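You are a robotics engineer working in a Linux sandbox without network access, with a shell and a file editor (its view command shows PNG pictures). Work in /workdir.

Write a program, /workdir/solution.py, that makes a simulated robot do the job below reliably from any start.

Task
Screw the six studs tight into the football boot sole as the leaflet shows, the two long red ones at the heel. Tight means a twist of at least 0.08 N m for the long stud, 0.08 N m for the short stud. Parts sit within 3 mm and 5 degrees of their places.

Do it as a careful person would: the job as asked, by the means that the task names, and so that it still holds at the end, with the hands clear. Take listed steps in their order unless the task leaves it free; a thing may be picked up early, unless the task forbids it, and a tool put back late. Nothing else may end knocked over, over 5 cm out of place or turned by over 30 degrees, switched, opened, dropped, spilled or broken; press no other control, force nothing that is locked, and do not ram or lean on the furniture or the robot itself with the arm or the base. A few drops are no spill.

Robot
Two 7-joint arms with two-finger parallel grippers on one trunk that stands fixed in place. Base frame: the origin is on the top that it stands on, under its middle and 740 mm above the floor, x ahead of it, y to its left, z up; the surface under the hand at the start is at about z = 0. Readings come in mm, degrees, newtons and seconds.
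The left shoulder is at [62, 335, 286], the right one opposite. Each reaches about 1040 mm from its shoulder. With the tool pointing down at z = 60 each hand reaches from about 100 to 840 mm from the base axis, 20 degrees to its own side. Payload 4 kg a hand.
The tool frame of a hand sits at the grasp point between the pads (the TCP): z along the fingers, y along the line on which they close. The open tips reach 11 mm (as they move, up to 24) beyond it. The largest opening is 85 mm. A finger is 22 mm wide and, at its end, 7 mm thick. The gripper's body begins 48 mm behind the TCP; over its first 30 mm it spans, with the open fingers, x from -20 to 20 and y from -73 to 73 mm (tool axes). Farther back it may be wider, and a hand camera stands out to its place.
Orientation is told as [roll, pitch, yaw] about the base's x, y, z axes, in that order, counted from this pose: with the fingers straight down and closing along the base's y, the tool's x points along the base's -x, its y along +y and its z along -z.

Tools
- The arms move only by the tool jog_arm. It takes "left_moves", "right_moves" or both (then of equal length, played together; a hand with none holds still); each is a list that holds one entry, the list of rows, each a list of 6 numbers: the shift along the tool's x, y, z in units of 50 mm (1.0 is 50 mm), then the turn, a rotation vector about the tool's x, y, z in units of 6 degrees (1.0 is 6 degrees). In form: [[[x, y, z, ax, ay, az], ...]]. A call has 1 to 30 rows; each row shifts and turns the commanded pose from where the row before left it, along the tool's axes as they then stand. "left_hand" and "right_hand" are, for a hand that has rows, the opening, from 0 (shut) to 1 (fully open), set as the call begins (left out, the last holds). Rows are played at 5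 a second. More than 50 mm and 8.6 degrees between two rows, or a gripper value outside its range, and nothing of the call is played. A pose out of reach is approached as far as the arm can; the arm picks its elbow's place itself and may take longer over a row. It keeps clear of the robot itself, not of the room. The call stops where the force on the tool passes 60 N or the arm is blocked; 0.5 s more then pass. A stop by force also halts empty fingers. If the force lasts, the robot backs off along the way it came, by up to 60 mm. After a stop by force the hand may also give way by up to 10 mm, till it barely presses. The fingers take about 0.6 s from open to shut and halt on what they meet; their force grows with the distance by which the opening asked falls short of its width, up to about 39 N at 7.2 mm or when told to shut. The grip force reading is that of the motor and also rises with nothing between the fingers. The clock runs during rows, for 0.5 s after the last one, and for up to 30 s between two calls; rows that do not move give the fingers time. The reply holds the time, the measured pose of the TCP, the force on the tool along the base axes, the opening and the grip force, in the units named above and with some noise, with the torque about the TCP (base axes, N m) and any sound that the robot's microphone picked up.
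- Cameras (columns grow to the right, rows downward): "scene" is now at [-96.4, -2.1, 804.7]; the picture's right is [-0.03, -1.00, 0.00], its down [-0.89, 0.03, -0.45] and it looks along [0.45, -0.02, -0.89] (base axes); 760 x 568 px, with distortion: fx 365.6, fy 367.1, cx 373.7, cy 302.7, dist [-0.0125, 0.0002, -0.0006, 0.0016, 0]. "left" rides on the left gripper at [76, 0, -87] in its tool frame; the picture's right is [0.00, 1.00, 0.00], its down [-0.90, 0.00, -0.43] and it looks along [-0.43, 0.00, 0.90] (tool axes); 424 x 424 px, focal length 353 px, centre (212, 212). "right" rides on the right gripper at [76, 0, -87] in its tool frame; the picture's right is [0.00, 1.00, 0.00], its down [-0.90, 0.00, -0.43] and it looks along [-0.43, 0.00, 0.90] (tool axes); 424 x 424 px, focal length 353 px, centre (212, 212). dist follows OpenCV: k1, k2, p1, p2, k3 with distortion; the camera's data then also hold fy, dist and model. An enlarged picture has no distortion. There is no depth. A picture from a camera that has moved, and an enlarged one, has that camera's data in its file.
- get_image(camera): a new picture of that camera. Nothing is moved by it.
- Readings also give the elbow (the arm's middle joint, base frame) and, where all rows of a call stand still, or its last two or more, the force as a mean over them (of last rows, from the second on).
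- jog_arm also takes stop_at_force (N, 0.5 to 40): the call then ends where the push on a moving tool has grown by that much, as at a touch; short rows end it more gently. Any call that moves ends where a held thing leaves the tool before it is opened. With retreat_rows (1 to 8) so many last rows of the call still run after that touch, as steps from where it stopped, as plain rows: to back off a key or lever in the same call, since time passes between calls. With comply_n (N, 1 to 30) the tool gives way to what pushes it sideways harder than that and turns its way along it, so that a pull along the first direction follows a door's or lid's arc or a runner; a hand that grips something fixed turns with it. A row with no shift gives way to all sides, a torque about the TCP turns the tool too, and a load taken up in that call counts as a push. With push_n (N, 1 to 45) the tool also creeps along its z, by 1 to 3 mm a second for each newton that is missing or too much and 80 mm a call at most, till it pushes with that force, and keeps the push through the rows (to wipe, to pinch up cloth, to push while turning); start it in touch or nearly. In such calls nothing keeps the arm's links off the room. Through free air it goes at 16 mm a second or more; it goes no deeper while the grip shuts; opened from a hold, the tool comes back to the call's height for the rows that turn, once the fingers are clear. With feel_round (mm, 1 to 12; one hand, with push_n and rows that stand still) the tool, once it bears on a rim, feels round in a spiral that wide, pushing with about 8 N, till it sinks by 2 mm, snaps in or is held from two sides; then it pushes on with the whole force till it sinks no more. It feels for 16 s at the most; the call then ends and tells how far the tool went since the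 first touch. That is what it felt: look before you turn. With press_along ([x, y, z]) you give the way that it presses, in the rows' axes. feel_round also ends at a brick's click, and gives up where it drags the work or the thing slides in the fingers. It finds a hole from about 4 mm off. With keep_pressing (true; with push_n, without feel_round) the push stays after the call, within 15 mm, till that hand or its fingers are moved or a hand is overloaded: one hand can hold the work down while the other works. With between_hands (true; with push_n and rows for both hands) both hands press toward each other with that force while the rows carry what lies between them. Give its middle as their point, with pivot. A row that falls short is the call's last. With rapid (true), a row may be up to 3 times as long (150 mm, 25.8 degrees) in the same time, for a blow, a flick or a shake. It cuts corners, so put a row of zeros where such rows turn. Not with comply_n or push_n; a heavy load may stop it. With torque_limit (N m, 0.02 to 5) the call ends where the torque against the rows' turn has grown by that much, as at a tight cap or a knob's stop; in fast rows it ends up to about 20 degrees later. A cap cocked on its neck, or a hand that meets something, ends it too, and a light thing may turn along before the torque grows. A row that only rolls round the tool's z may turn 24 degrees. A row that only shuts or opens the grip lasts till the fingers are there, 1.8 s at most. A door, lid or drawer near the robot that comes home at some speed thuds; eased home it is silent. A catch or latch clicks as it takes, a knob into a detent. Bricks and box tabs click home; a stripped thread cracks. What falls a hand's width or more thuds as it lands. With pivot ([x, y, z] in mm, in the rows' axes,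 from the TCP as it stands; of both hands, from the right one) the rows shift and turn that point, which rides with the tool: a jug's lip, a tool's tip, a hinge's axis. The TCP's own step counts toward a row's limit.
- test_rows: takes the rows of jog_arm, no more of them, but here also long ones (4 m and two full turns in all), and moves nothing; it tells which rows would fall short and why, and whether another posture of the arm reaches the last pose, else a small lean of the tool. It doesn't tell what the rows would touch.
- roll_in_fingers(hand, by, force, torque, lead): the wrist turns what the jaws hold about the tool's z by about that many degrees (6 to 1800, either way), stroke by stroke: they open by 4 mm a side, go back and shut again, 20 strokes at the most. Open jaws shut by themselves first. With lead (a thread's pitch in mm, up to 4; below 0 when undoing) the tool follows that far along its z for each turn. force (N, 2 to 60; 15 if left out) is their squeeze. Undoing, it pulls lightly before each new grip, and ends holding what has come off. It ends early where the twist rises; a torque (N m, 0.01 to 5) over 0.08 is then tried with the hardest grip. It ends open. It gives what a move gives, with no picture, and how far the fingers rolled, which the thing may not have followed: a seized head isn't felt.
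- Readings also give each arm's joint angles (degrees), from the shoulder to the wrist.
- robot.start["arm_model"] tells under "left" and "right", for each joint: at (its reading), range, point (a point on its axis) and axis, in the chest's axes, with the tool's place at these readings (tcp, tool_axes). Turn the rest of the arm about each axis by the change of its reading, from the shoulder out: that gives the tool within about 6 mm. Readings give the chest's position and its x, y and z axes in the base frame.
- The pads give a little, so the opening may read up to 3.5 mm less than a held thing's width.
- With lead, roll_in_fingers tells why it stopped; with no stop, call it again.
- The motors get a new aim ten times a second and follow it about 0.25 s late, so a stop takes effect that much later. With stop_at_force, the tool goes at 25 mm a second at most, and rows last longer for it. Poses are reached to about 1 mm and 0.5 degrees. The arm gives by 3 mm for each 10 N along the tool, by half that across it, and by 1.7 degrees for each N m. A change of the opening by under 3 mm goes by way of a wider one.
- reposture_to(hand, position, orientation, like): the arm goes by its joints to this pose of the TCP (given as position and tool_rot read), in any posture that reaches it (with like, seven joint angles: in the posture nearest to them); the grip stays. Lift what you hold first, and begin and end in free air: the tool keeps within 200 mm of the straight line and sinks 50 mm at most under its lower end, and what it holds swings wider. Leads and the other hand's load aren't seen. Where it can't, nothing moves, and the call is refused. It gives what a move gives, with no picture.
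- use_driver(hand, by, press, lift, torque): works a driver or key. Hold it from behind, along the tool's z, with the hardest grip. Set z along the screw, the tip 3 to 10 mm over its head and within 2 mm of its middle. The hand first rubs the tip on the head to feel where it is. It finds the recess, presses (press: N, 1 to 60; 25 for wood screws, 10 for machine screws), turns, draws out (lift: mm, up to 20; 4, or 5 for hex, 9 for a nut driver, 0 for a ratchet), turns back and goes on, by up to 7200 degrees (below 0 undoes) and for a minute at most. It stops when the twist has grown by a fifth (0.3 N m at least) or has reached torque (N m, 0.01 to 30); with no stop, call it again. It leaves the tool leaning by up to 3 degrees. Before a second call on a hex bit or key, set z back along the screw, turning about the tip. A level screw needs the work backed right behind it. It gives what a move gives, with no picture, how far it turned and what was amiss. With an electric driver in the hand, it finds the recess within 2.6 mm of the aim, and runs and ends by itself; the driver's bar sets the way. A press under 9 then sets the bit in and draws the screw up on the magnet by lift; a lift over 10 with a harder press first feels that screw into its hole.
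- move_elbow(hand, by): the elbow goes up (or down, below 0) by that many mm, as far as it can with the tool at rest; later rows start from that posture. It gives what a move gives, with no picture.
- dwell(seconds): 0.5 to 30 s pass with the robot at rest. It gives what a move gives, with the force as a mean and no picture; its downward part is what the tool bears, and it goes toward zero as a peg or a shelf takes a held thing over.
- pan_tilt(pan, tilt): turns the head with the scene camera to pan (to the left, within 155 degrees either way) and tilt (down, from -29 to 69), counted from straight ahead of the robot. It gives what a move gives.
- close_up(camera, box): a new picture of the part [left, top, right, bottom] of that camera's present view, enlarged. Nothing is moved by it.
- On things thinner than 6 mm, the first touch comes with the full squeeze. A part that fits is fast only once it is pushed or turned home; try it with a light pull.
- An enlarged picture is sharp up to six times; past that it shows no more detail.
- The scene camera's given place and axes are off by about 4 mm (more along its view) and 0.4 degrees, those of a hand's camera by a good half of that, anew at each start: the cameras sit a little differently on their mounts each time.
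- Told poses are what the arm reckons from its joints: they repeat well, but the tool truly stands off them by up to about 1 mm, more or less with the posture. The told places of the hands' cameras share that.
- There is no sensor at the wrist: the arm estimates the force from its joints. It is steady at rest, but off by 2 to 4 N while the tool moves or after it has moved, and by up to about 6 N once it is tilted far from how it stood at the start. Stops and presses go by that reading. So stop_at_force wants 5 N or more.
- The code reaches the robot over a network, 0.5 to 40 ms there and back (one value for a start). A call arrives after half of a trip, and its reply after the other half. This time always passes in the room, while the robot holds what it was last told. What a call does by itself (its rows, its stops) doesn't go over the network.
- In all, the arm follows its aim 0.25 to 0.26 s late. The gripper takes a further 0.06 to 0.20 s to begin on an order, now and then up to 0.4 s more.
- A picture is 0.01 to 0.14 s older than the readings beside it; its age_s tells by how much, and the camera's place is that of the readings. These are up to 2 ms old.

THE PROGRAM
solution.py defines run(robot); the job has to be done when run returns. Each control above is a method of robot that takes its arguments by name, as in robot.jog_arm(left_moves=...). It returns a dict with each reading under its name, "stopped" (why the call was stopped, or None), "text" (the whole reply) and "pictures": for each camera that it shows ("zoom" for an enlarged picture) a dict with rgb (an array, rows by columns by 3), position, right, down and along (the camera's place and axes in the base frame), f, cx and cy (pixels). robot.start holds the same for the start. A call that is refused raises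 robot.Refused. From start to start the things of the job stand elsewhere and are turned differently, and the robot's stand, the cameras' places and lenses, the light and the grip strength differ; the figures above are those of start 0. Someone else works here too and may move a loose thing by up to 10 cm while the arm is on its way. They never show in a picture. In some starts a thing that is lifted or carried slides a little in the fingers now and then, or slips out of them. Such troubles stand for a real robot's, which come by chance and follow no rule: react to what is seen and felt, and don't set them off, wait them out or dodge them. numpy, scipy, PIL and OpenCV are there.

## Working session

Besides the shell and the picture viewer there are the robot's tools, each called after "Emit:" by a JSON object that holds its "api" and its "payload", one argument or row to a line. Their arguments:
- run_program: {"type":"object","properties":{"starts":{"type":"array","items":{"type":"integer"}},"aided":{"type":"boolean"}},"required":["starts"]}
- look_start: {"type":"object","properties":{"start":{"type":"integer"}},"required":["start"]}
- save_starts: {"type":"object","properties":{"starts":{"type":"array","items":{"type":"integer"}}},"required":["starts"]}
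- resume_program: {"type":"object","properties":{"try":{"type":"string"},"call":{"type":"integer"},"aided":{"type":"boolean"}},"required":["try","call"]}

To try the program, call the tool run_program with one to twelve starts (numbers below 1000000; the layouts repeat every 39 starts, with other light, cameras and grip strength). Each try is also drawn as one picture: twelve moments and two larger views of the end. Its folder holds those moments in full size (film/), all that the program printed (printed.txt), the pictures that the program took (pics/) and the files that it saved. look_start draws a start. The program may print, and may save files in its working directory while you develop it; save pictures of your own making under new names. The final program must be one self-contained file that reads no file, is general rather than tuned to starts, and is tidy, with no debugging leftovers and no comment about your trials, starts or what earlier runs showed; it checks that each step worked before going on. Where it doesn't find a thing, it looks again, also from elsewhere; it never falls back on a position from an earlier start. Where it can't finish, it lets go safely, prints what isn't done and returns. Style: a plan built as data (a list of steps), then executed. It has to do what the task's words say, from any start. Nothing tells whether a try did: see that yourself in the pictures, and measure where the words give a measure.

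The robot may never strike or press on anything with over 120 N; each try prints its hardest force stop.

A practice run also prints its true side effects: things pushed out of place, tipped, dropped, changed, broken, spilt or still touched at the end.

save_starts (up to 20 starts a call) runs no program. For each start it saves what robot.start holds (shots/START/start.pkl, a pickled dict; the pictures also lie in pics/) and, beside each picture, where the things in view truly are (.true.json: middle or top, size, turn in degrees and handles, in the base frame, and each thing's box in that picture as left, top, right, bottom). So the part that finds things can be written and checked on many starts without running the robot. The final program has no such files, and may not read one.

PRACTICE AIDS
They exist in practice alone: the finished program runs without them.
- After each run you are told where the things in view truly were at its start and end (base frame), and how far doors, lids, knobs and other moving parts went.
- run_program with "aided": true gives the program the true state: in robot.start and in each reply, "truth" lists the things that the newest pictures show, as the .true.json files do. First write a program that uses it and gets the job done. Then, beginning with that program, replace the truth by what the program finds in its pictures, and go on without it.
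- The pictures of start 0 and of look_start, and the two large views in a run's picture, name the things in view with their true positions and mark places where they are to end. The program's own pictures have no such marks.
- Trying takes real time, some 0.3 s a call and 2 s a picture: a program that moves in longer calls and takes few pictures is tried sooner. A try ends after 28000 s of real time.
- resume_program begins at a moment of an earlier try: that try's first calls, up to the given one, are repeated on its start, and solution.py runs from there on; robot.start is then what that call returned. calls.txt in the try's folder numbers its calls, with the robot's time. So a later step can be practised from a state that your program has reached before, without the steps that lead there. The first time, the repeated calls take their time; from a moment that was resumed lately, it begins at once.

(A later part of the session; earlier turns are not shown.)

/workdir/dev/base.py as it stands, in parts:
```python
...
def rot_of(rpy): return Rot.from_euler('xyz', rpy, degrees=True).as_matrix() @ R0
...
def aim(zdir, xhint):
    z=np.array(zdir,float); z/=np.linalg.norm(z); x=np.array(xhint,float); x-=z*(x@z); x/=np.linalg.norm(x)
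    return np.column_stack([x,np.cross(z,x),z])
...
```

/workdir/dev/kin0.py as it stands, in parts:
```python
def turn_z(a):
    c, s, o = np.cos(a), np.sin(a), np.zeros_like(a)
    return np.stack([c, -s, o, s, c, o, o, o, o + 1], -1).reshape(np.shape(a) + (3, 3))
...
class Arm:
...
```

View /workdir/pics/m.png

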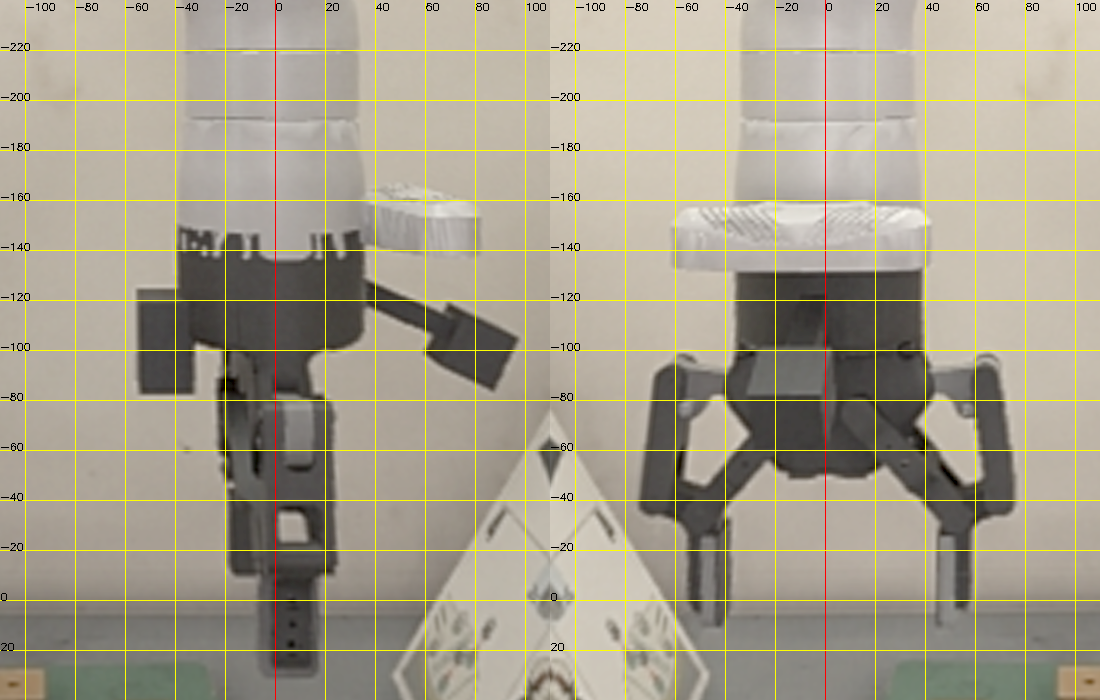

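View /workdir/pics/m2.png

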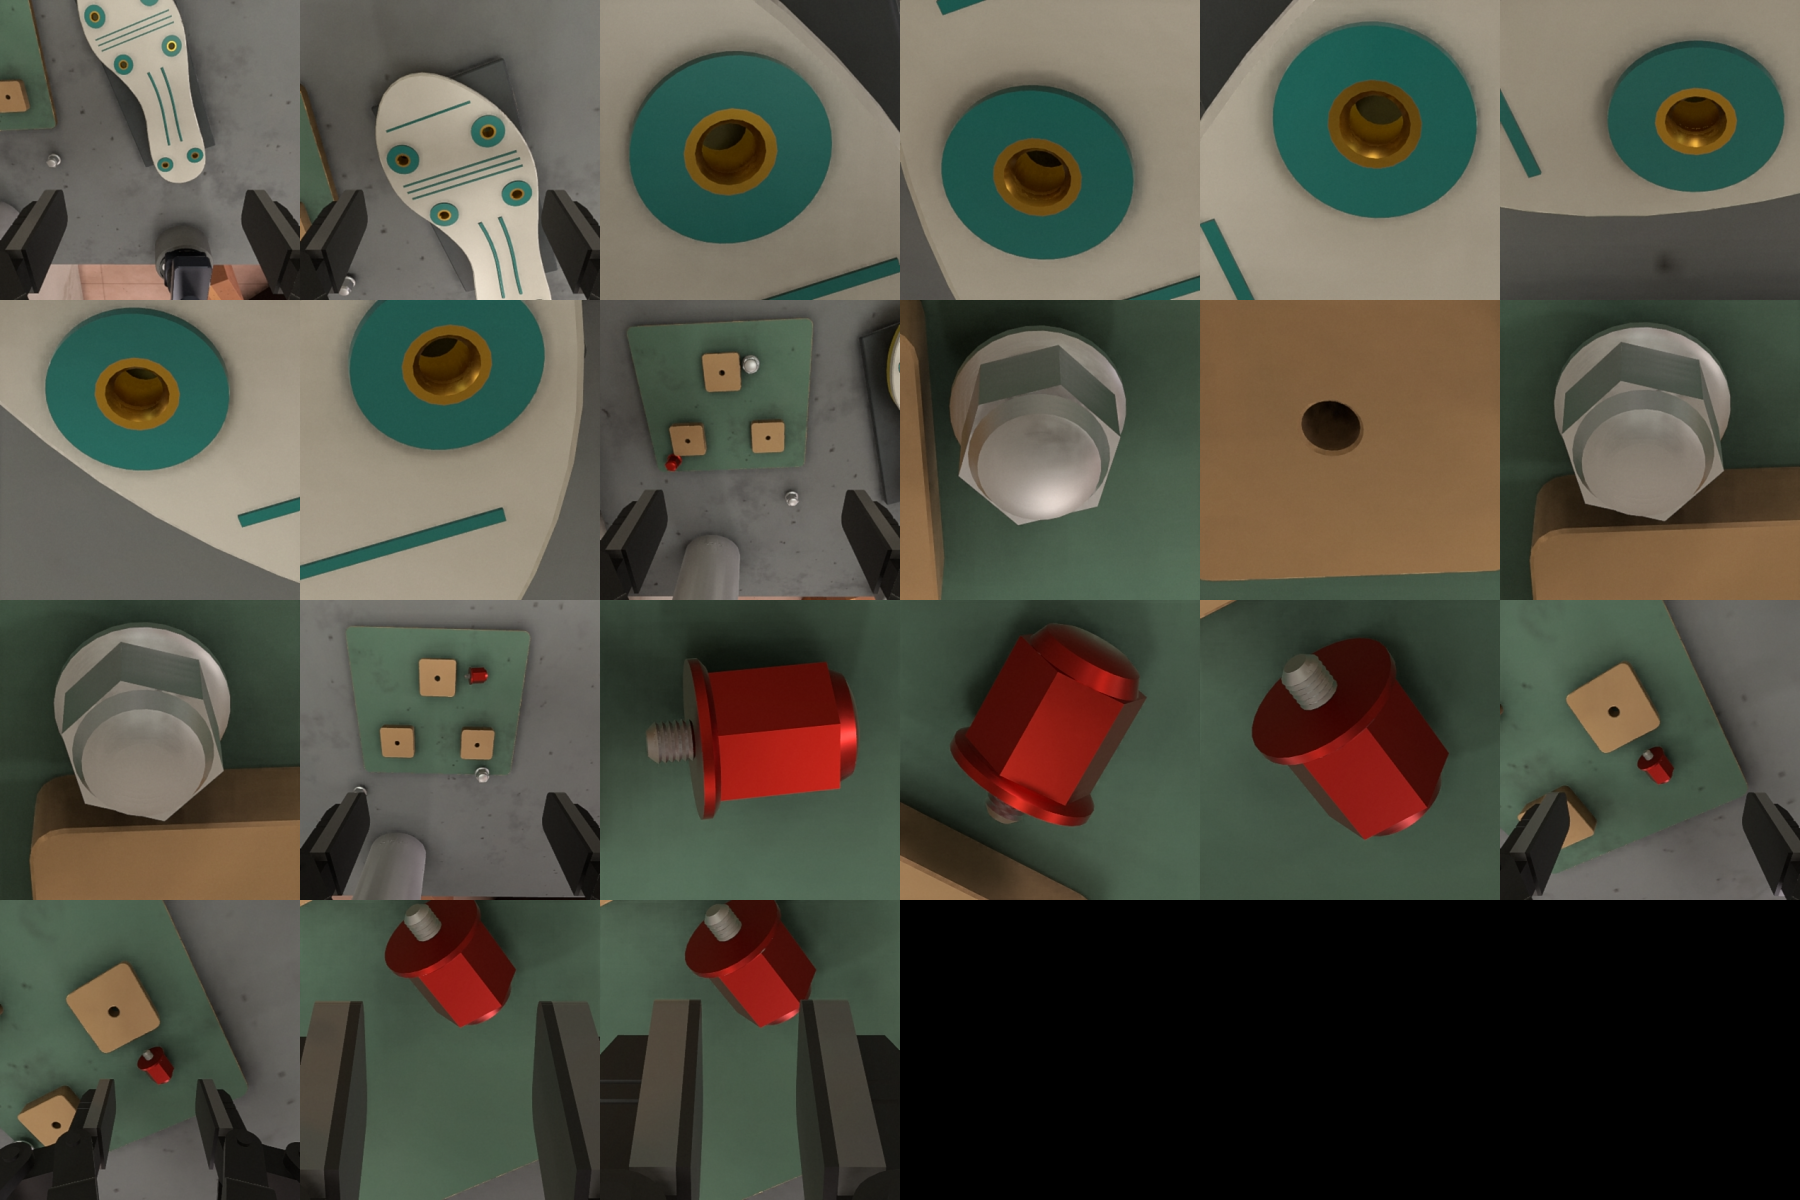

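```bash
cd /workdir; cat > dev/fit0.py <<'EOF'
import sys; sys.path.insert(0,'/workdir/dev')
exec(open('/workdir/dev/base.py').read()); exec(open('/workdir/dev/kin0.py').read())
np.set_printoptions(precision=2,suppress=True,linewidth=170)
def unit(v): return v/np.maximum(np.linalg.norm(v,axis=-1,keepdims=True),1e-9)
class View:
    def __init__(s,pic,shift=np.zeros(3)):
        s.rgb=pic['rgb']; s.eye=pic['position']+shift; s.axes=np.array([pic['right'],pic['down'],pic['along']]); s.f=pic['f']; s.c=np.array([pic['cx'],pic['cy']])-.5
        g=cv2.GaussianBlur(np.sqrt(s.rgb.astype(np.float32)),(0,0),1.0)
        s.gx=cv2.Sobel(g,-1,1,0)/8; s.gy=cv2.Sobel(g,-1,0,1)/8
    def project(s,P):
        d=(P-s.eye)@s.axes.T; return s.c+s.f*d[...,:2]/d[...,2:]
    def resp(s,uv,n):
        m=uv.astype(np.float32)
        gx=cv2.remap(s.gx,m,None,cv2.INTER_LINEAR); gy=cv2.remap(s.gy,m,None,cv2.INTER_LINEAR)
        return np.linalg.norm(gx*n[:,None,0,None]+gy*n[:,None,1,None],axis=-1)
def ring(r,z,n=36):
    a=np.arange(n)*2*np.pi/n; return np.stack([r*np.cos(a),r*np.sin(a),z+0*a,-np.sin(a),np.cos(a),0*a],1)
def line(a,b,n=6):
    a,b=np.array(a,float),np.array(b,float); t=(np.arange(n)[:,None]+.5)/n
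    return np.hstack([a+t*(b-a),np.tile(unit(b-a),(n,1))])
def prism(r0,r1,z0,z1,n,ph=0.5):
    a=(np.arange(n)+ph)*2*np.pi/n; k=(r0-r1)/(z1-z0)
    A=np.vstack([np.stack([np.cos(a),np.sin(a),k+0*a],1),[0,0,1],[0,0,-1]]); b=np.r_[np.full(n,r0+k*z0),z1,-z0]
    return A,b
def hidden(P,eye,solids,eps=.12):
    out=np.zeros(len(P),bool)
    for A,b in solids:
        num=b-eps-P@A.T; den=(eye-P)@A.T
        with np.errstate(all='ignore'): t=num/den
        lo=np.where(den<0,t,0).max(1).clip(0); hi=np.where(den>0,t,1).min(1).clip(None,1)
        out|=lo<hi
    return out
def fit(views,model,x,reach=(8,5,3,2,2,2),prior=None,show=None):
    x=np.array(x,float); x0=x.copy()
    for L in reach:
        J=[];r=[];W=[]
        for k,v in enumerate(views):
            E,vis=model(x,k,True); uv=v.project(E[:,:3]); t=unit(v.project(E[:,:3]+.01*E[:,3:])-uv); n=t[:,::-1]*[1,-1]
            vis=vis&(uv>3).all(1)&(uv<np.array(v.rgb.shape[1::-1])-4).all(1)
            s=np.arange(-L-1,L+1.1,.5); g=v.resp(uv[:,None]+s[:,None]*n[:,None],n)
            pk=(g[:,1:-1]>=g[:,:-2])&(g[:,1:-1]>g[:,2:]); sc=pk*g[:,1:-1]/(g[:,1:-1]+.15)*np.exp(-.5*(s[1:-1]/L)**2)
            i=sc.argmax(1)+1; j=np.arange(len(i)); a,b,c=g[j,i-1],g[j,i],g[j,i+1]
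            d=s[i]+.25*(a-c)/np.minimum(a-2*b+c,-1e-9); w=vis*(sc.max(1)>0)*b**2/(b**2+.1**2); d=np.where(w>0,d,0)
            J.append(np.stack([((v.project(model(x+.01*e,k,False)[0][:,:3])-uv)*n).sum(1)/.01 for e in np.eye(len(x))],1)); r.append(d); W.append(w)
        J,r,W=np.vstack(J),np.concatenate(r),np.concatenate(W); dx=0*x
        pr=np.full(len(x),1e-3) if prior is None else 1/np.array(prior)**2
        for it in range(4):
            w=W/(1+((r-J@dx)/(L/(2 if it<2 else 4)))**2)
            dx=np.linalg.solve(J.T@(J*w[:,None])+np.diag(pr),J.T@(w*r)-pr*(x-x0))
        x=x+dx
    res=r-J@dx
    return x,np.median(abs(res[W>.3]))
def draw(views,model,x,name='pics/m.png',cols=4,sc=1):
    ims=[]
    for k,v in enumerate(views):
        im=(255*(v.rgb[...,::-1]/255.)**.7).astype(np.uint8); im=cv2.resize(im,None,fx=sc,fy=sc); E,vis=model(x,k,True)
        for u in (v.project(E[vis,:3])+.5)*sc-.5: cv2.circle(im,(int(u[0]*16),int(u[1]*16)),16,(0,255,0),-1,cv2.LINE_AA,4)
        ims.append(im)
    ims+=[ims[0]*0]*(-len(ims)%cols)
    cv2.imwrite(name,np.vstack([np.hstack(ims[i:i+cols]) for i in range(0,len(ims),cols)]))
NOM=dict(position=np.array([76.,0,-87]),right=np.array([0,1.,0]),down=np.array([-.9026,0,-.4305]),along=np.array([-.4305,0,.9026]))
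def in_tool(pic,l,h):
    p=np.array(l[h+'_position']);R=rot_of(l[h+'_tool_rot']); o=dict(pic); o['position']=R.T@(pic['position']-p)
    for k in('right','down','along'): o[k]=R.T@pic[k]
    return o
def pad_edges(h,tip,t=7.3,hw=11):
    E=[]
    for s in(-1,1):
        E+=[line([hw,s*h,tip],[hw,s*(h+t),tip],6),line([hw,s*h,tip],[-hw,s*h,tip],12),line([-hw,s*h,tip],[-hw,s*h,tip-30],12),line([hw,s*(h+t),tip],[hw,s*(h+t),tip-20],10)]
    return np.vstack(E)
EOF
cat > /tmp/t.py <<'EOF'
exec(open('/workdir/dev/fit0.py').read())
D=pickle.load(open('runs/007_start0/geo.pkl','rb'))
T=[in_tool(d[2],d[3],d[1]) for d in D if d[1]!='scene']
print(np.mean([t['position'] for t in T],0),np.std([t['position'] for t in T],0),np.mean([t['down'] for t in T],0).tolist(),np.std([t['down'] for t in T],0)*57)
for i in (8,9,16,21,25):
    v=View({**D[i][2],**NOM})
    def model(x,k,_):
        E=pad_edges(42.65,11,x[3],x[4]); E[:,:3]-=x[:3]; return E,np.ones(len(E),bool)
    x,e=fit([v],model,[0,-3,0,7.3,11],reach=(12,8,5,3,2,2,2)); print(i,D[i][1],x,e)
draw([v],model,x,cols=1,sc=2)
EOF
python3 /tmp/t.py
```

```text
[ 75.48  -0.37 -86.74] [0.35 0.6  0.52] [-0.9024915459070098, -0.00013974232192674496, -0.4307201177283528] [0.02 0.04 0.05]
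8 left [ 0.31 -2.17  1.4   8.4   9.7 ] 0.09941534584591862
9 left [ 0.38 -2.18  1.36  8.46  9.72] 0.13001985624324744
16 left [ 0.3  -2.19  1.43  8.4   9.71] 0.10938014184972661
21 right [ 2.02 -3.02  1.05  8.38  9.7 ] 0.17042741168383335
25 right [ 2.02 -2.98  1.07  8.48  9.69] 0.17426127795310636
```

View /workdir/pics/m.png

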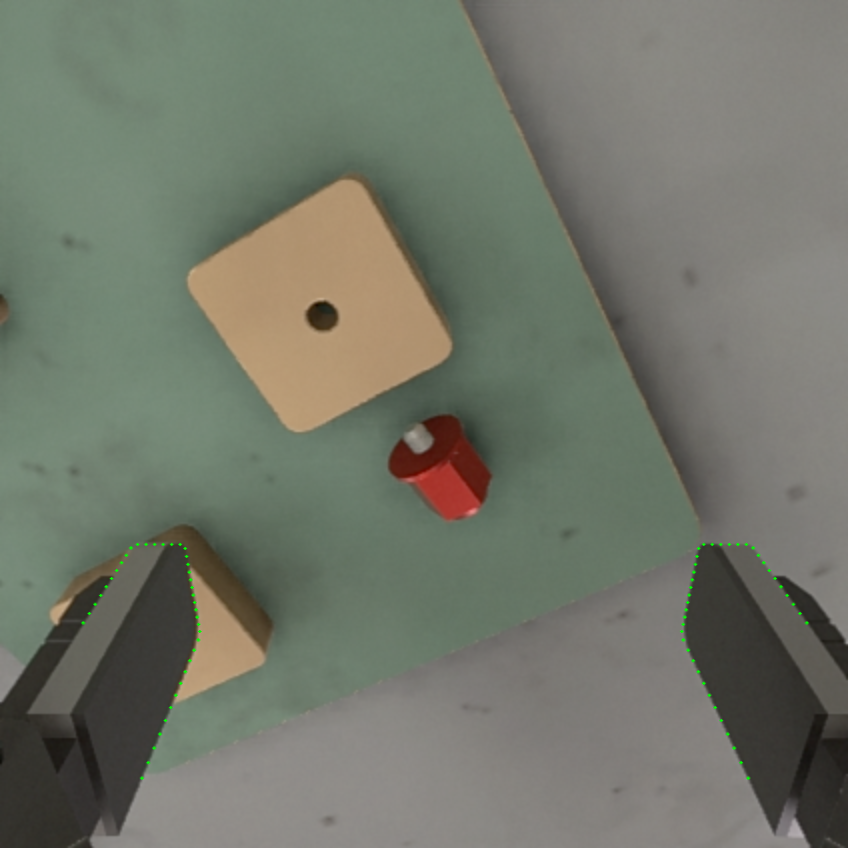

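```bash
cd /workdir; cat > /tmp/t.py <<'EOF'
exec(open('/workdir/dev/fit0.py').read())
D=pickle.load(open('runs/007_start0/geo.pkl','rb'))
for i,d in enumerate(D):
    if d[1]!='scene' and i>8: print(i,d[1],in_tool(d[2],d[3],d[1])['position'],d[2]['position'])
for h in('left','right'):
  S=[pickle.load(open(f'shots/{s}/start.pkl','rb')) for s in range(39)]
  T=np.array([in_tool(d['pictures'][h],d,h)['position'] for d in S]); print(h,T.mean(0),T.std(0))
# sockets
idx=range(10,16); V=[View(D[i][2]) for i in idx]; RT=[rot_of(D[i][3]['left_tool_rot']) for i in idx]
def model(x,k,_):
    E=np.vstack([ring(x[9],0),ring(x[10],x[11])]); c=x[3:6] if k%2==0 else x[6:9]
    e=unit((V[k].eye-c)*[1,1,0]); vis=np.ones(len(E),bool); vis[:36]=E[:36,:3]@e<0
    E[:,:3]+=c-RT[k]@x[:3]; return E,vis
# initial centres from brass blobs
C=[]
for k,v in enumerate(V):
    r=v.rgb.astype(int); m=(r[...,0]>1.5*r[...,2])&(r[...,0]>r[...,1]+8); ys,xs=np.nonzero(m); u=np.array([xs.max()+xs.min(),ys.max()+ys.min()])/2
    d=np.r_[(u-v.c)/v.f,1]@v.axes; e=v.eye+RT[k]@[1,-2.3,0]; C.append(e+d*(58-e[2])/d[2])
print(np.array(C))
for k in range(6):
    def m1(x,j,_):
        E=np.vstack([ring(10,0),ring(x[3],0)]); c=x[:3]
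        e=unit((V[k].eye-c)*[1,1,0]); vis=np.ones(len(E),bool); vis[:36]=E[:36,:3]@e<0
        E[:,:3]+=c; return E,vis
    x,e=fit([V[k]],m1,np.r_[C[k]-RT[k]@[1,-2.3,0],4.5],reach=(12,8,5,3,2,2)); print(k,x,e)
x,e=fit(V,model,np.r_[1,-2.3,0,np.mean(C[::2],0),np.mean(C[1::2],0),10,4.5,0],reach=(16,12,8,5,3,2,2),prior=[9,9,.01]+[9]*8+[.01]); print(x,e)
draw(V,model,x,cols=3)
EOF
python3 /tmp/t.py
```

```text
9 left [ 75.45   0.02 -86.53] [455.3  85.1 205.9]
10 left [ 75.45   0.02 -86.73] [455.3  85.1 206.1]
11 left [ 75.45   0.02 -86.83] [455.3  85.1 206.2]
12 left [ 75.75   0.37 -86.7 ] [379.7   8.8 206.3]
13 left [ 75.75   0.37 -86.7 ] [379.7   8.8 206.3]
14 left [ 75.9    0.08 -86.37] [303.7  85.1 205.8]
15 left [ 75.9    0.08 -86.37] [303.7  85.1 205.8]
16 left [ 75.3    0.03 -86.36] [405.7 268.8 306.3]
17 left [ 75.25  -0.3  -86.7 ] [447.  269.1 156.3]
18 left [ 75.35  -0.3  -86.7 ] [447.1 269.1 156.3]
19 left [ 75.4    0.18 -86.7 ] [369.9 193.5 157. ]
20 left [ 75.4    0.08 -86.7 ] [370.  193.5 157. ]
21 right [ 74.5   -0.57 -87.04] [ 394.6 -420.   307. ]
22 right [ 74.85  -0.9  -87.13] [ 427.  -443.4  156.8]
23 right [ 74.75   0.54 -86.63] [ 388.8 -510.4  156.9]
24 right [ 75.76  -0.98 -86.66] [ 389.  -378.8  156.8]
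25 right [ 75.72  -1.11 -86.66] [ 389.2 -378.9  156.9]
26 right [ 75.72  -1.11 -86.66] [ 389.2 -378.9  156.9]
27 right [ 75.77  -1.02 -86.67] [ 389.2 -378.9  156.8]
28 right [ 75.77  -1.17 -86.66] [ 389.2 -378.9  156.8]
left [ 75.69   0.01 -86.39] [0.36 0.32 0.18]
right [ 75.55  -0.13 -87.07] [1.19 1.1  0.15]
[[397.94  62.64  58.  ]
 [377.71 118.41  58.  ]
 [396.7   61.36  58.  ]
 [376.43 116.91  58.  ]
 [395.5   62.28  58.  ]
 [375.24 117.92  58.  ]]
0 [401.61  62.32  69.92   4.61] 0.185155660844837
1 [382.82 113.69  69.64   4.61] 0.20316926672598046
2 [393.25  58.3   69.35   4.58] 0.14379717369593714
3 [374.55 109.7   69.2    4.63] 0.1121853887384459
4 [389.59  66.13  69.01   4.62] 0.12636958702903295
5 [370.82 117.57  69.09   4.61] 0.12633636781074065
[  0.21  -2.21  -0.   396.67  62.6   58.55 376.46 118.06  58.46  10.21   4.37   0.  ] 0.7083669083776991
```

```bash
cd /workdir; cat > /tmp/t.py <<'EOF'
exec(open('/workdir/dev/fit0.py').read())
D=pickle.load(open('runs/007_start0/geo.pkl','rb'))
S=[pickle.load(open(f'shots/{s}/start.pkl','rb')) for s in range(39)]
for d in S[:8]:
  o=[]
  for h in('left','right'):
    t=in_tool(d['pictures'][h],d,h); a=Arm(d['arm_model'][h],np.array(d['chest position']))
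    o+=[t['position']-[75.6,0,-86.7], (t['down']-NOM['down'])*57.3, np.array(d['arm_model'][h]['tcp'])+d['chest position']-d[h+'_position']]
  print(*o)
idx=range(10,16); V=[View(D[i][2]) for i in idx]; RT=[rot_of(D[i][3]['left_tool_rot']) for i in idx]
def model(x,k,_):
    E=np.vstack([ring(x[9],0),ring(x[10],x[11])]); c=x[3:6] if k%2==0 else x[6:9]
    e=unit((V[k].eye-c)*[1,1,0]); vis=np.ones(len(E),bool); vis[:36]=E[:36,:3]@e<0
    E[:,:3]+=c-RT[k]@x[:3]; return E,vis
x,e=fit(V,model,np.r_[0.2,-2.2,0,396.67,62.6,58.5,376.46,118.06,58.46,11,5,0],reach=(16,12,8,5,3,2,2),prior=[9,9,.01]+[9]*8+[.01]); print(x,e)
for k in range(6):
    def m1(y,j,_):
        E=np.vstack([ring(11,0),ring(y[3],0)]); c=y[:3]
        e=unit((V[k].eye-c)*[1,1,0]); vis=np.ones(len(E),bool); vis[:36]=E[:36,:3]@e<0
        E[:,:3]+=c-RT[k]@x[:3]; return E,vis
    y,e=fit([V[k]],m1,np.r_[x[3:6] if k%2==0 else x[6:9],5],reach=(12,8,5,3,2,2)); print(k,y,e)
draw(V,model,x,cols=3)
EOF
python3 /tmp/t.py
```

```text
[0.45 0.37 0.27] [-0.01  0.03  0.02] [-0.1  0.4  0. ] [ 1.25  0.5  -0.43] [-0.02  0.02  0.04] [0.3 0.  0. ]
[0.65 0.17 0.37] [-0.02 -0.01  0.04] [-0.2  0.3 -0.1] [ 1.8   0.82 -0.4 ] [-0.01  0.02  0.02] [ 0.1  0.3 -0.2]
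[-0.3  0.2  0.4] [-0.01  0.02  0.03] [-0.1  0.   0.2] [-1.75 -0.3  -0.07] [-0.02  0.07  0.05] [-0.2  0.  -0.2]
[-0.3  -0.43  0.4 ] [ 0.01 -0.04 -0.03] [ 0.   0.2 -0.1] [-0.65 -1.28 -0.23] [-0.01 -0.02  0.04] [ 0.2  0.2 -0.1]
[0.7  0.07 0.2 ] [ 0.02  0.08 -0.06] [ 0.   0.4 -0.2] [ 2.   0.2 -0.3] [ 0.01  0.03 -0.02] [ 0.1  0.1 -0.4]
[-0.65  0.    0.47] [-0.03 -0.07  0.06] [ 0.1  0.6 -0.3] [-1.3 -0.6 -0.3] [-0.01 -0.07  0.03] [0.2 0.5 0. ]
[0.25 0.47 0.27] [-0.    0.06 -0.  ] [-0.6  0.1  0.1] [-0.1  1.4 -0.5] [ 0.01  0.03 -0.02] [-0.3  0.   0.1]
[0.6 0.1 0.1] [0.01 0.03 0.  ] [-0.3  0.2  0.1] [ 0.85  1.1  -0.63] [-0.03  0.09  0.06] [-0.1  0.4  0.2]
[-11.81  -1.86   0.   394.03  66.    80.8  376.89 113.03  80.8    9.16   4.22   0.  ] 0.30962369385662447
0 [392.14  65.2   75.9    4.41] 0.23451481516116018
1 [371.29 115.46  70.2    4.59] 0.18763455092665035
2 [395.04  69.77  70.36   4.55] 0.20821141656250466
3 [377.17 107.12  88.83   3.97] 0.13507964884690912
4 [397.62  65.2   75.11   4.41] 0.15969648087748317
5 [384.24 116.56  65.9    4.72] 0.17540828473783385
```

```bash
cd /workdir; cat >> dev/fit0.py <<'EOF'
def hv(d,off=(0,0,0)):
    tag,h,pic,l=d; p=np.array(l[h+'_position']); R=rot_of(l[h+'_tool_rot'])
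    return View({**pic,'position':p+R@(np.array([75.6,0,-86.7])+off)})
EOF
cat > /tmp/t.py <<'EOF'
exec(open('/workdir/dev/fit0.py').read())
D=pickle.load(open('runs/007_start0/geo.pkl','rb'))
idx=range(10,16); V=[hv(D[i]) for i in idx]; RT=[rot_of(D[i][3]['left_tool_rot']) for i in idx]
C=[[401.61,62.32,69.92],[382.82,113.69,69.64],[393.25,58.3,69.35],[374.55,109.7,69.2],[389.59,66.13,69.01],[370.82,117.57,69.09]]
for rad in (10.5,11,11.5):
  Y=[]
  for k in range(6):
    def m1(y,j,_):
        E=np.vstack([ring(rad,0),ring(y[3],0)]); c=y[:3]
        e=unit((V[k].eye-c)*[1,1,0]); vis=np.ones(len(E),bool); vis[:36]=E[:36,:3]@e<0
        E[:,:3]+=c; return E,vis
    e0=D[10+k][2]['position']
    y,e=fit([V[k]],m1,np.r_[V[k].eye+(C[k]-e0)*rad/10,.46*rad],reach=(5,3,2,2)); Y.append(y)
  Y=np.array(Y)
  A=np.vstack([np.hstack([-RT[k][:,:2],np.eye(3)*(k%2==0),np.eye(3)*(k%2==1)]) for k in range(6)]); s=np.linalg.lstsq(A,Y[:,:3].ravel(),rcond=None)[0]
  print(rad,Y[:,3].mean(),s,(A@s-Y[:,:3].ravel()))
# all rings in overview pictures
for i in (5,8,9):
    v=hv(D[i],[0.3,-2.2,0]); r=v.rgb.astype(int); m=((r[...,1]>1.5*r[...,0])&(r[...,2]>1.4*r[...,0])).astype(np.uint8)
    n,lab,st,ce=cv2.connectedComponentsWithStats(m)
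    for j in range(1,n):
        if st[j,4]<100 or st[j,4]<.4*st[j,2]*st[j,3]: continue
        u=st[j,:2]+st[j,2:4]/2-.5; d=np.r_[(u-v.c)/v.f,1]@v.axes; c=v.eye+d*(58-v.eye[2])/d[2]
        def m1(y,j,_):
            E=np.vstack([ring(y[2],0),ring(y[3],0)]); e=unit((v.eye-c)*[1,1,0]); vis=np.ones(len(E),bool); vis[:36]=E[:36,:3]@e<.3
            E[:,:3]+=[y[0],y[1],58]; return E,vis
        y,e=fit([v],m1,np.r_[c[:2],11,5],reach=(2,1.5,1.5)); a=np.radians(20); q=y[:2]-[306,57]
        print(i,y,np.array([q@[np.cos(a),np.sin(a)],q@[-np.sin(a),np.cos(a)]]))
EOF
python3 /tmp/t.py
```

```text
10.5 4.84121986940433 [ -2.39  -2.06 396.55  63.21  62.71 376.85 117.18  62.55] [-0.14 -0.05 -0.37 -0.11 -0.02 -0.13  0.19 -0.1   0.18  0.13 -0.09  0.19 -0.05  0.15  0.19 -0.02  0.11 -0.06]
11 5.071754169296131 [  1.11  -2.16 397.34  62.16  55.86 376.71 118.71  55.7 ] [-0.16 -0.05 -0.4  -0.13 -0.01 -0.15  0.21 -0.12  0.21  0.15 -0.12  0.21 -0.05  0.17  0.19 -0.02  0.13 -0.06]
11.5 5.302288468707934 [  4.61  -2.25 398.13  61.12  49.02 376.57 120.23  48.85] [-0.19 -0.05 -0.43 -0.15 -0.01 -0.17  0.24 -0.14  0.23  0.17 -0.14  0.23 -0.05  0.19  0.2  -0.02  0.15 -0.06]
5 [398.36  62.38  10.65   3.53] [ 88.63 -26.53]
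5 [377.96 118.    10.57   3.45] [88.49 32.71]
5 [350.28  38.45  10.54   3.39] [ 35.27 -32.57]
5 [331.24  90.81  10.43   3.24] [35.28 23.14]
5 [219.23   3.14  10.47   2.8 ] [-99.96 -20.93]
8 [390.05  61.46  12.12   5.14] [ 80.51 -24.55]
8 [378.65 117.37  10.66   5.34] [88.92 31.88]
8 [332.75  89.89  11.16   4.41] [36.39 21.76]
8 [219.58   2.73  10.33   3.18] [-99.76 -21.44]
8 [205.71  40.84  10.26   3.04] [-99.77  19.11]
9 [397.3   62.77  10.74   5.18] [ 87.76 -25.81]
9 [377.02 118.64  10.7    5.1 ] [87.81 33.63]
9 [349.84  39.54  11.25   4.36] [ 35.22 -31.4 ]
9 [330.24  91.37  10.64   5.29] [34.53 24.  ]
```

```bash
cd /workdir; cat >> dev/fit0.py <<'EOF'
def stud_edges(sh,eye,want):
    rf,f1,f2,r2,rh,H,d0,d1,dh,top,L,rt,ch=sh
    c=rh/np.cos(np.pi/6); V=[(c*np.cos(a),c*np.sin(a)) for a in np.arange(7)*np.pi/3]
    E=[ring(rf,0,48),ring(rf,f1,48),ring(d0,H,30),ring(d1,H+dh,30),ring(rt-ch,-L,12)]
    for i in range(6): E+=[line([*V[i],f2],[*V[i],H],8),line([*V[i],H],[*V[i+1],H],6),line([*V[i],f2],[*V[i+1],f2],6)]
    a=np.arctan2(eye[1],eye[0])
    for s in(-1,1):
        u=np.array([np.cos(a+s*1.55),np.sin(a+s*1.55)]); E+=[line([*u*rt,-L+ch],[*u*rt,0],4)]
    E=np.vstack(E)
    if not want: return E,None
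    sol=[prism(rf,rf,0,f1,24),prism(rf,r2,f1,f2,24),prism(rh,rh,f1,H,6),prism(d0,d1,H,H+dh,24),prism(d1,2.5,H+dh,H+top,24),prism(rt,rt,-L+ch,0,12),prism(rt-ch,rt,-L,-L+ch,12)]
    return E,~hidden(E[:,:3],eye,sol)
def posed(sh,p,R,eye,want):
    E,vis=stud_edges(sh,R.T@(eye-p),want); return np.hstack([E[:,:3]@R.T+p,E[:,3:]@R.T]),vis
EOF
cat > /tmp/t.py <<'EOF'
exec(open('/workdir/dev/fit0.py').read())
D=pickle.load(open('runs/007_start0/geo.pkl','rb'))
allV=[];allM=[]
for idx,off,H,p0,Rs in (([22,23,24],[2,-3,1],15,[352,-438.5,18.4],[aim([0,-np.sin(np.radians(98)),np.cos(np.radians(98))],[1,0,0])@turn_z(np.array(0.))]),([17,19],[0.1,-2.16,0],11,[371,269,14.5],[turn_z(np.radians(a)) for a in range(0,60,10)])):
    V=[hv(D[i],off) for i in idx]; sh0=np.array([9.5,1.2,2,8.3,7,H,6.9,6,2,3,5.5,2.5,.8]); X=[];RR=[]
    for v in V:
        best=None
        for R in Rs:
          for dx in (-1.5,0,1.5):
           for dy in (-1.5,0,1.5):
            def m(x,k,w): return posed(sh0,x[:3],Rot.from_rotvec(x[3:]/10).as_matrix()@R,v.eye,w)
            x,e=fit([v],m,np.r_[np.array(p0)+[dx,dy,0],0,0,0],reach=(16,12,8,5,3),prior=[1,1,.5,.3,.3,.3])
            E,vis=m(x,0,True); uv=v.project(E[vis,:3]); t=unit(v.project(E[vis,:3]+.01*E[vis,3:])-uv); n=t[:,::-1]*[1,-1]
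            g=v.resp(uv[:,None]+np.arange(-2,3)[:,None]*n[:,None],n).max(1); s=(g/(g+.15)).mean()
            if best is None or s>best[0]: best=(s,x,R)
        print(best[:2]); X.append(best[1]); RR.append(best[2])
    def model(x,k,w,V=V,RR=RR): 
        y=x[13+6*k:19+6*k]; return posed(x[:13],y[:3],Rot.from_rotvec(y[3:]/10).as_matrix()@RR[k],V[k].eye,w)
    x,e=fit(V,model,np.r_[sh0,np.ravel(X)],reach=(10,8,6,5,4,3,3,2,2,2),prior=[.001]+[1]*12+[3]*6*len(V)); print('rf,f1,f2,r2,rh,H,d0,d1,dh,top,L,rt,ch',x[:13],e)
    for k in range(len(V)): y=x[13+6*k:19+6*k]; print(y[:3],(Rot.from_rotvec(y[3:]/10).as_matrix()@RR[k])[:,2].round(3).tolist())
    allV+=V; allM+=[(model,x,k) for k in range(len(V))]
draw(allV,lambda x,k,w: allM[k][0](allM[k][1],allM[k][2],w),None,cols=3)
EOF
python3 /tmp/t.py
```

```text
(np.float64(0.6909445383546018), array([ 352.42, -440.13,   18.64,   -0.28,    0.49,    0.4 ]))
(np.float64(0.7643293181461482), array([ 354.01, -442.51,   24.27,   -0.05,    0.06,    0.36]))
(np.float64(0.7958534055570848), array([ 352.89, -437.14,   21.41,   -0.66,    0.15,    0.43]))
rf,f1,f2,r2,rh,H,d0,d1,dh,top,L,rt,ch [ 9.5   1.23  2.05  8.3   7.4  16.01  7.42  6.18  2.23  3.    5.51  2.52  1.02] 0.24339457613551116
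[ 348.68 -439.78   12.15] [0.046, -0.993, -0.109]
[ 352.29 -439.11   18.56] [0.032, -0.989, -0.147]
[ 352.2  -437.91   18.81] [0.03, -0.99, -0.141]
(np.float64(0.8005611289654955), array([372.62, 269.16,  18.77,   0.05,   0.48,  -0.91]))
(np.float64(0.8069737743566705), array([370.41, 266.99,  18.69,   0.46,  -0.06,  -0.77]))
rf,f1,f2,r2,rh,H,d0,d1,dh,top,L,rt,ch [ 9.5   1.27  2.11  8.3   7.38 11.11  7.19  6.19  2.2   3.    5.5   2.5   0.8 ] 0.17348009301466388
[371.48 269.03  15.82] [0.001, -0.0, 1.0]
[370.27 268.05  15.84] [0.001, -0.002, 1.0]
```

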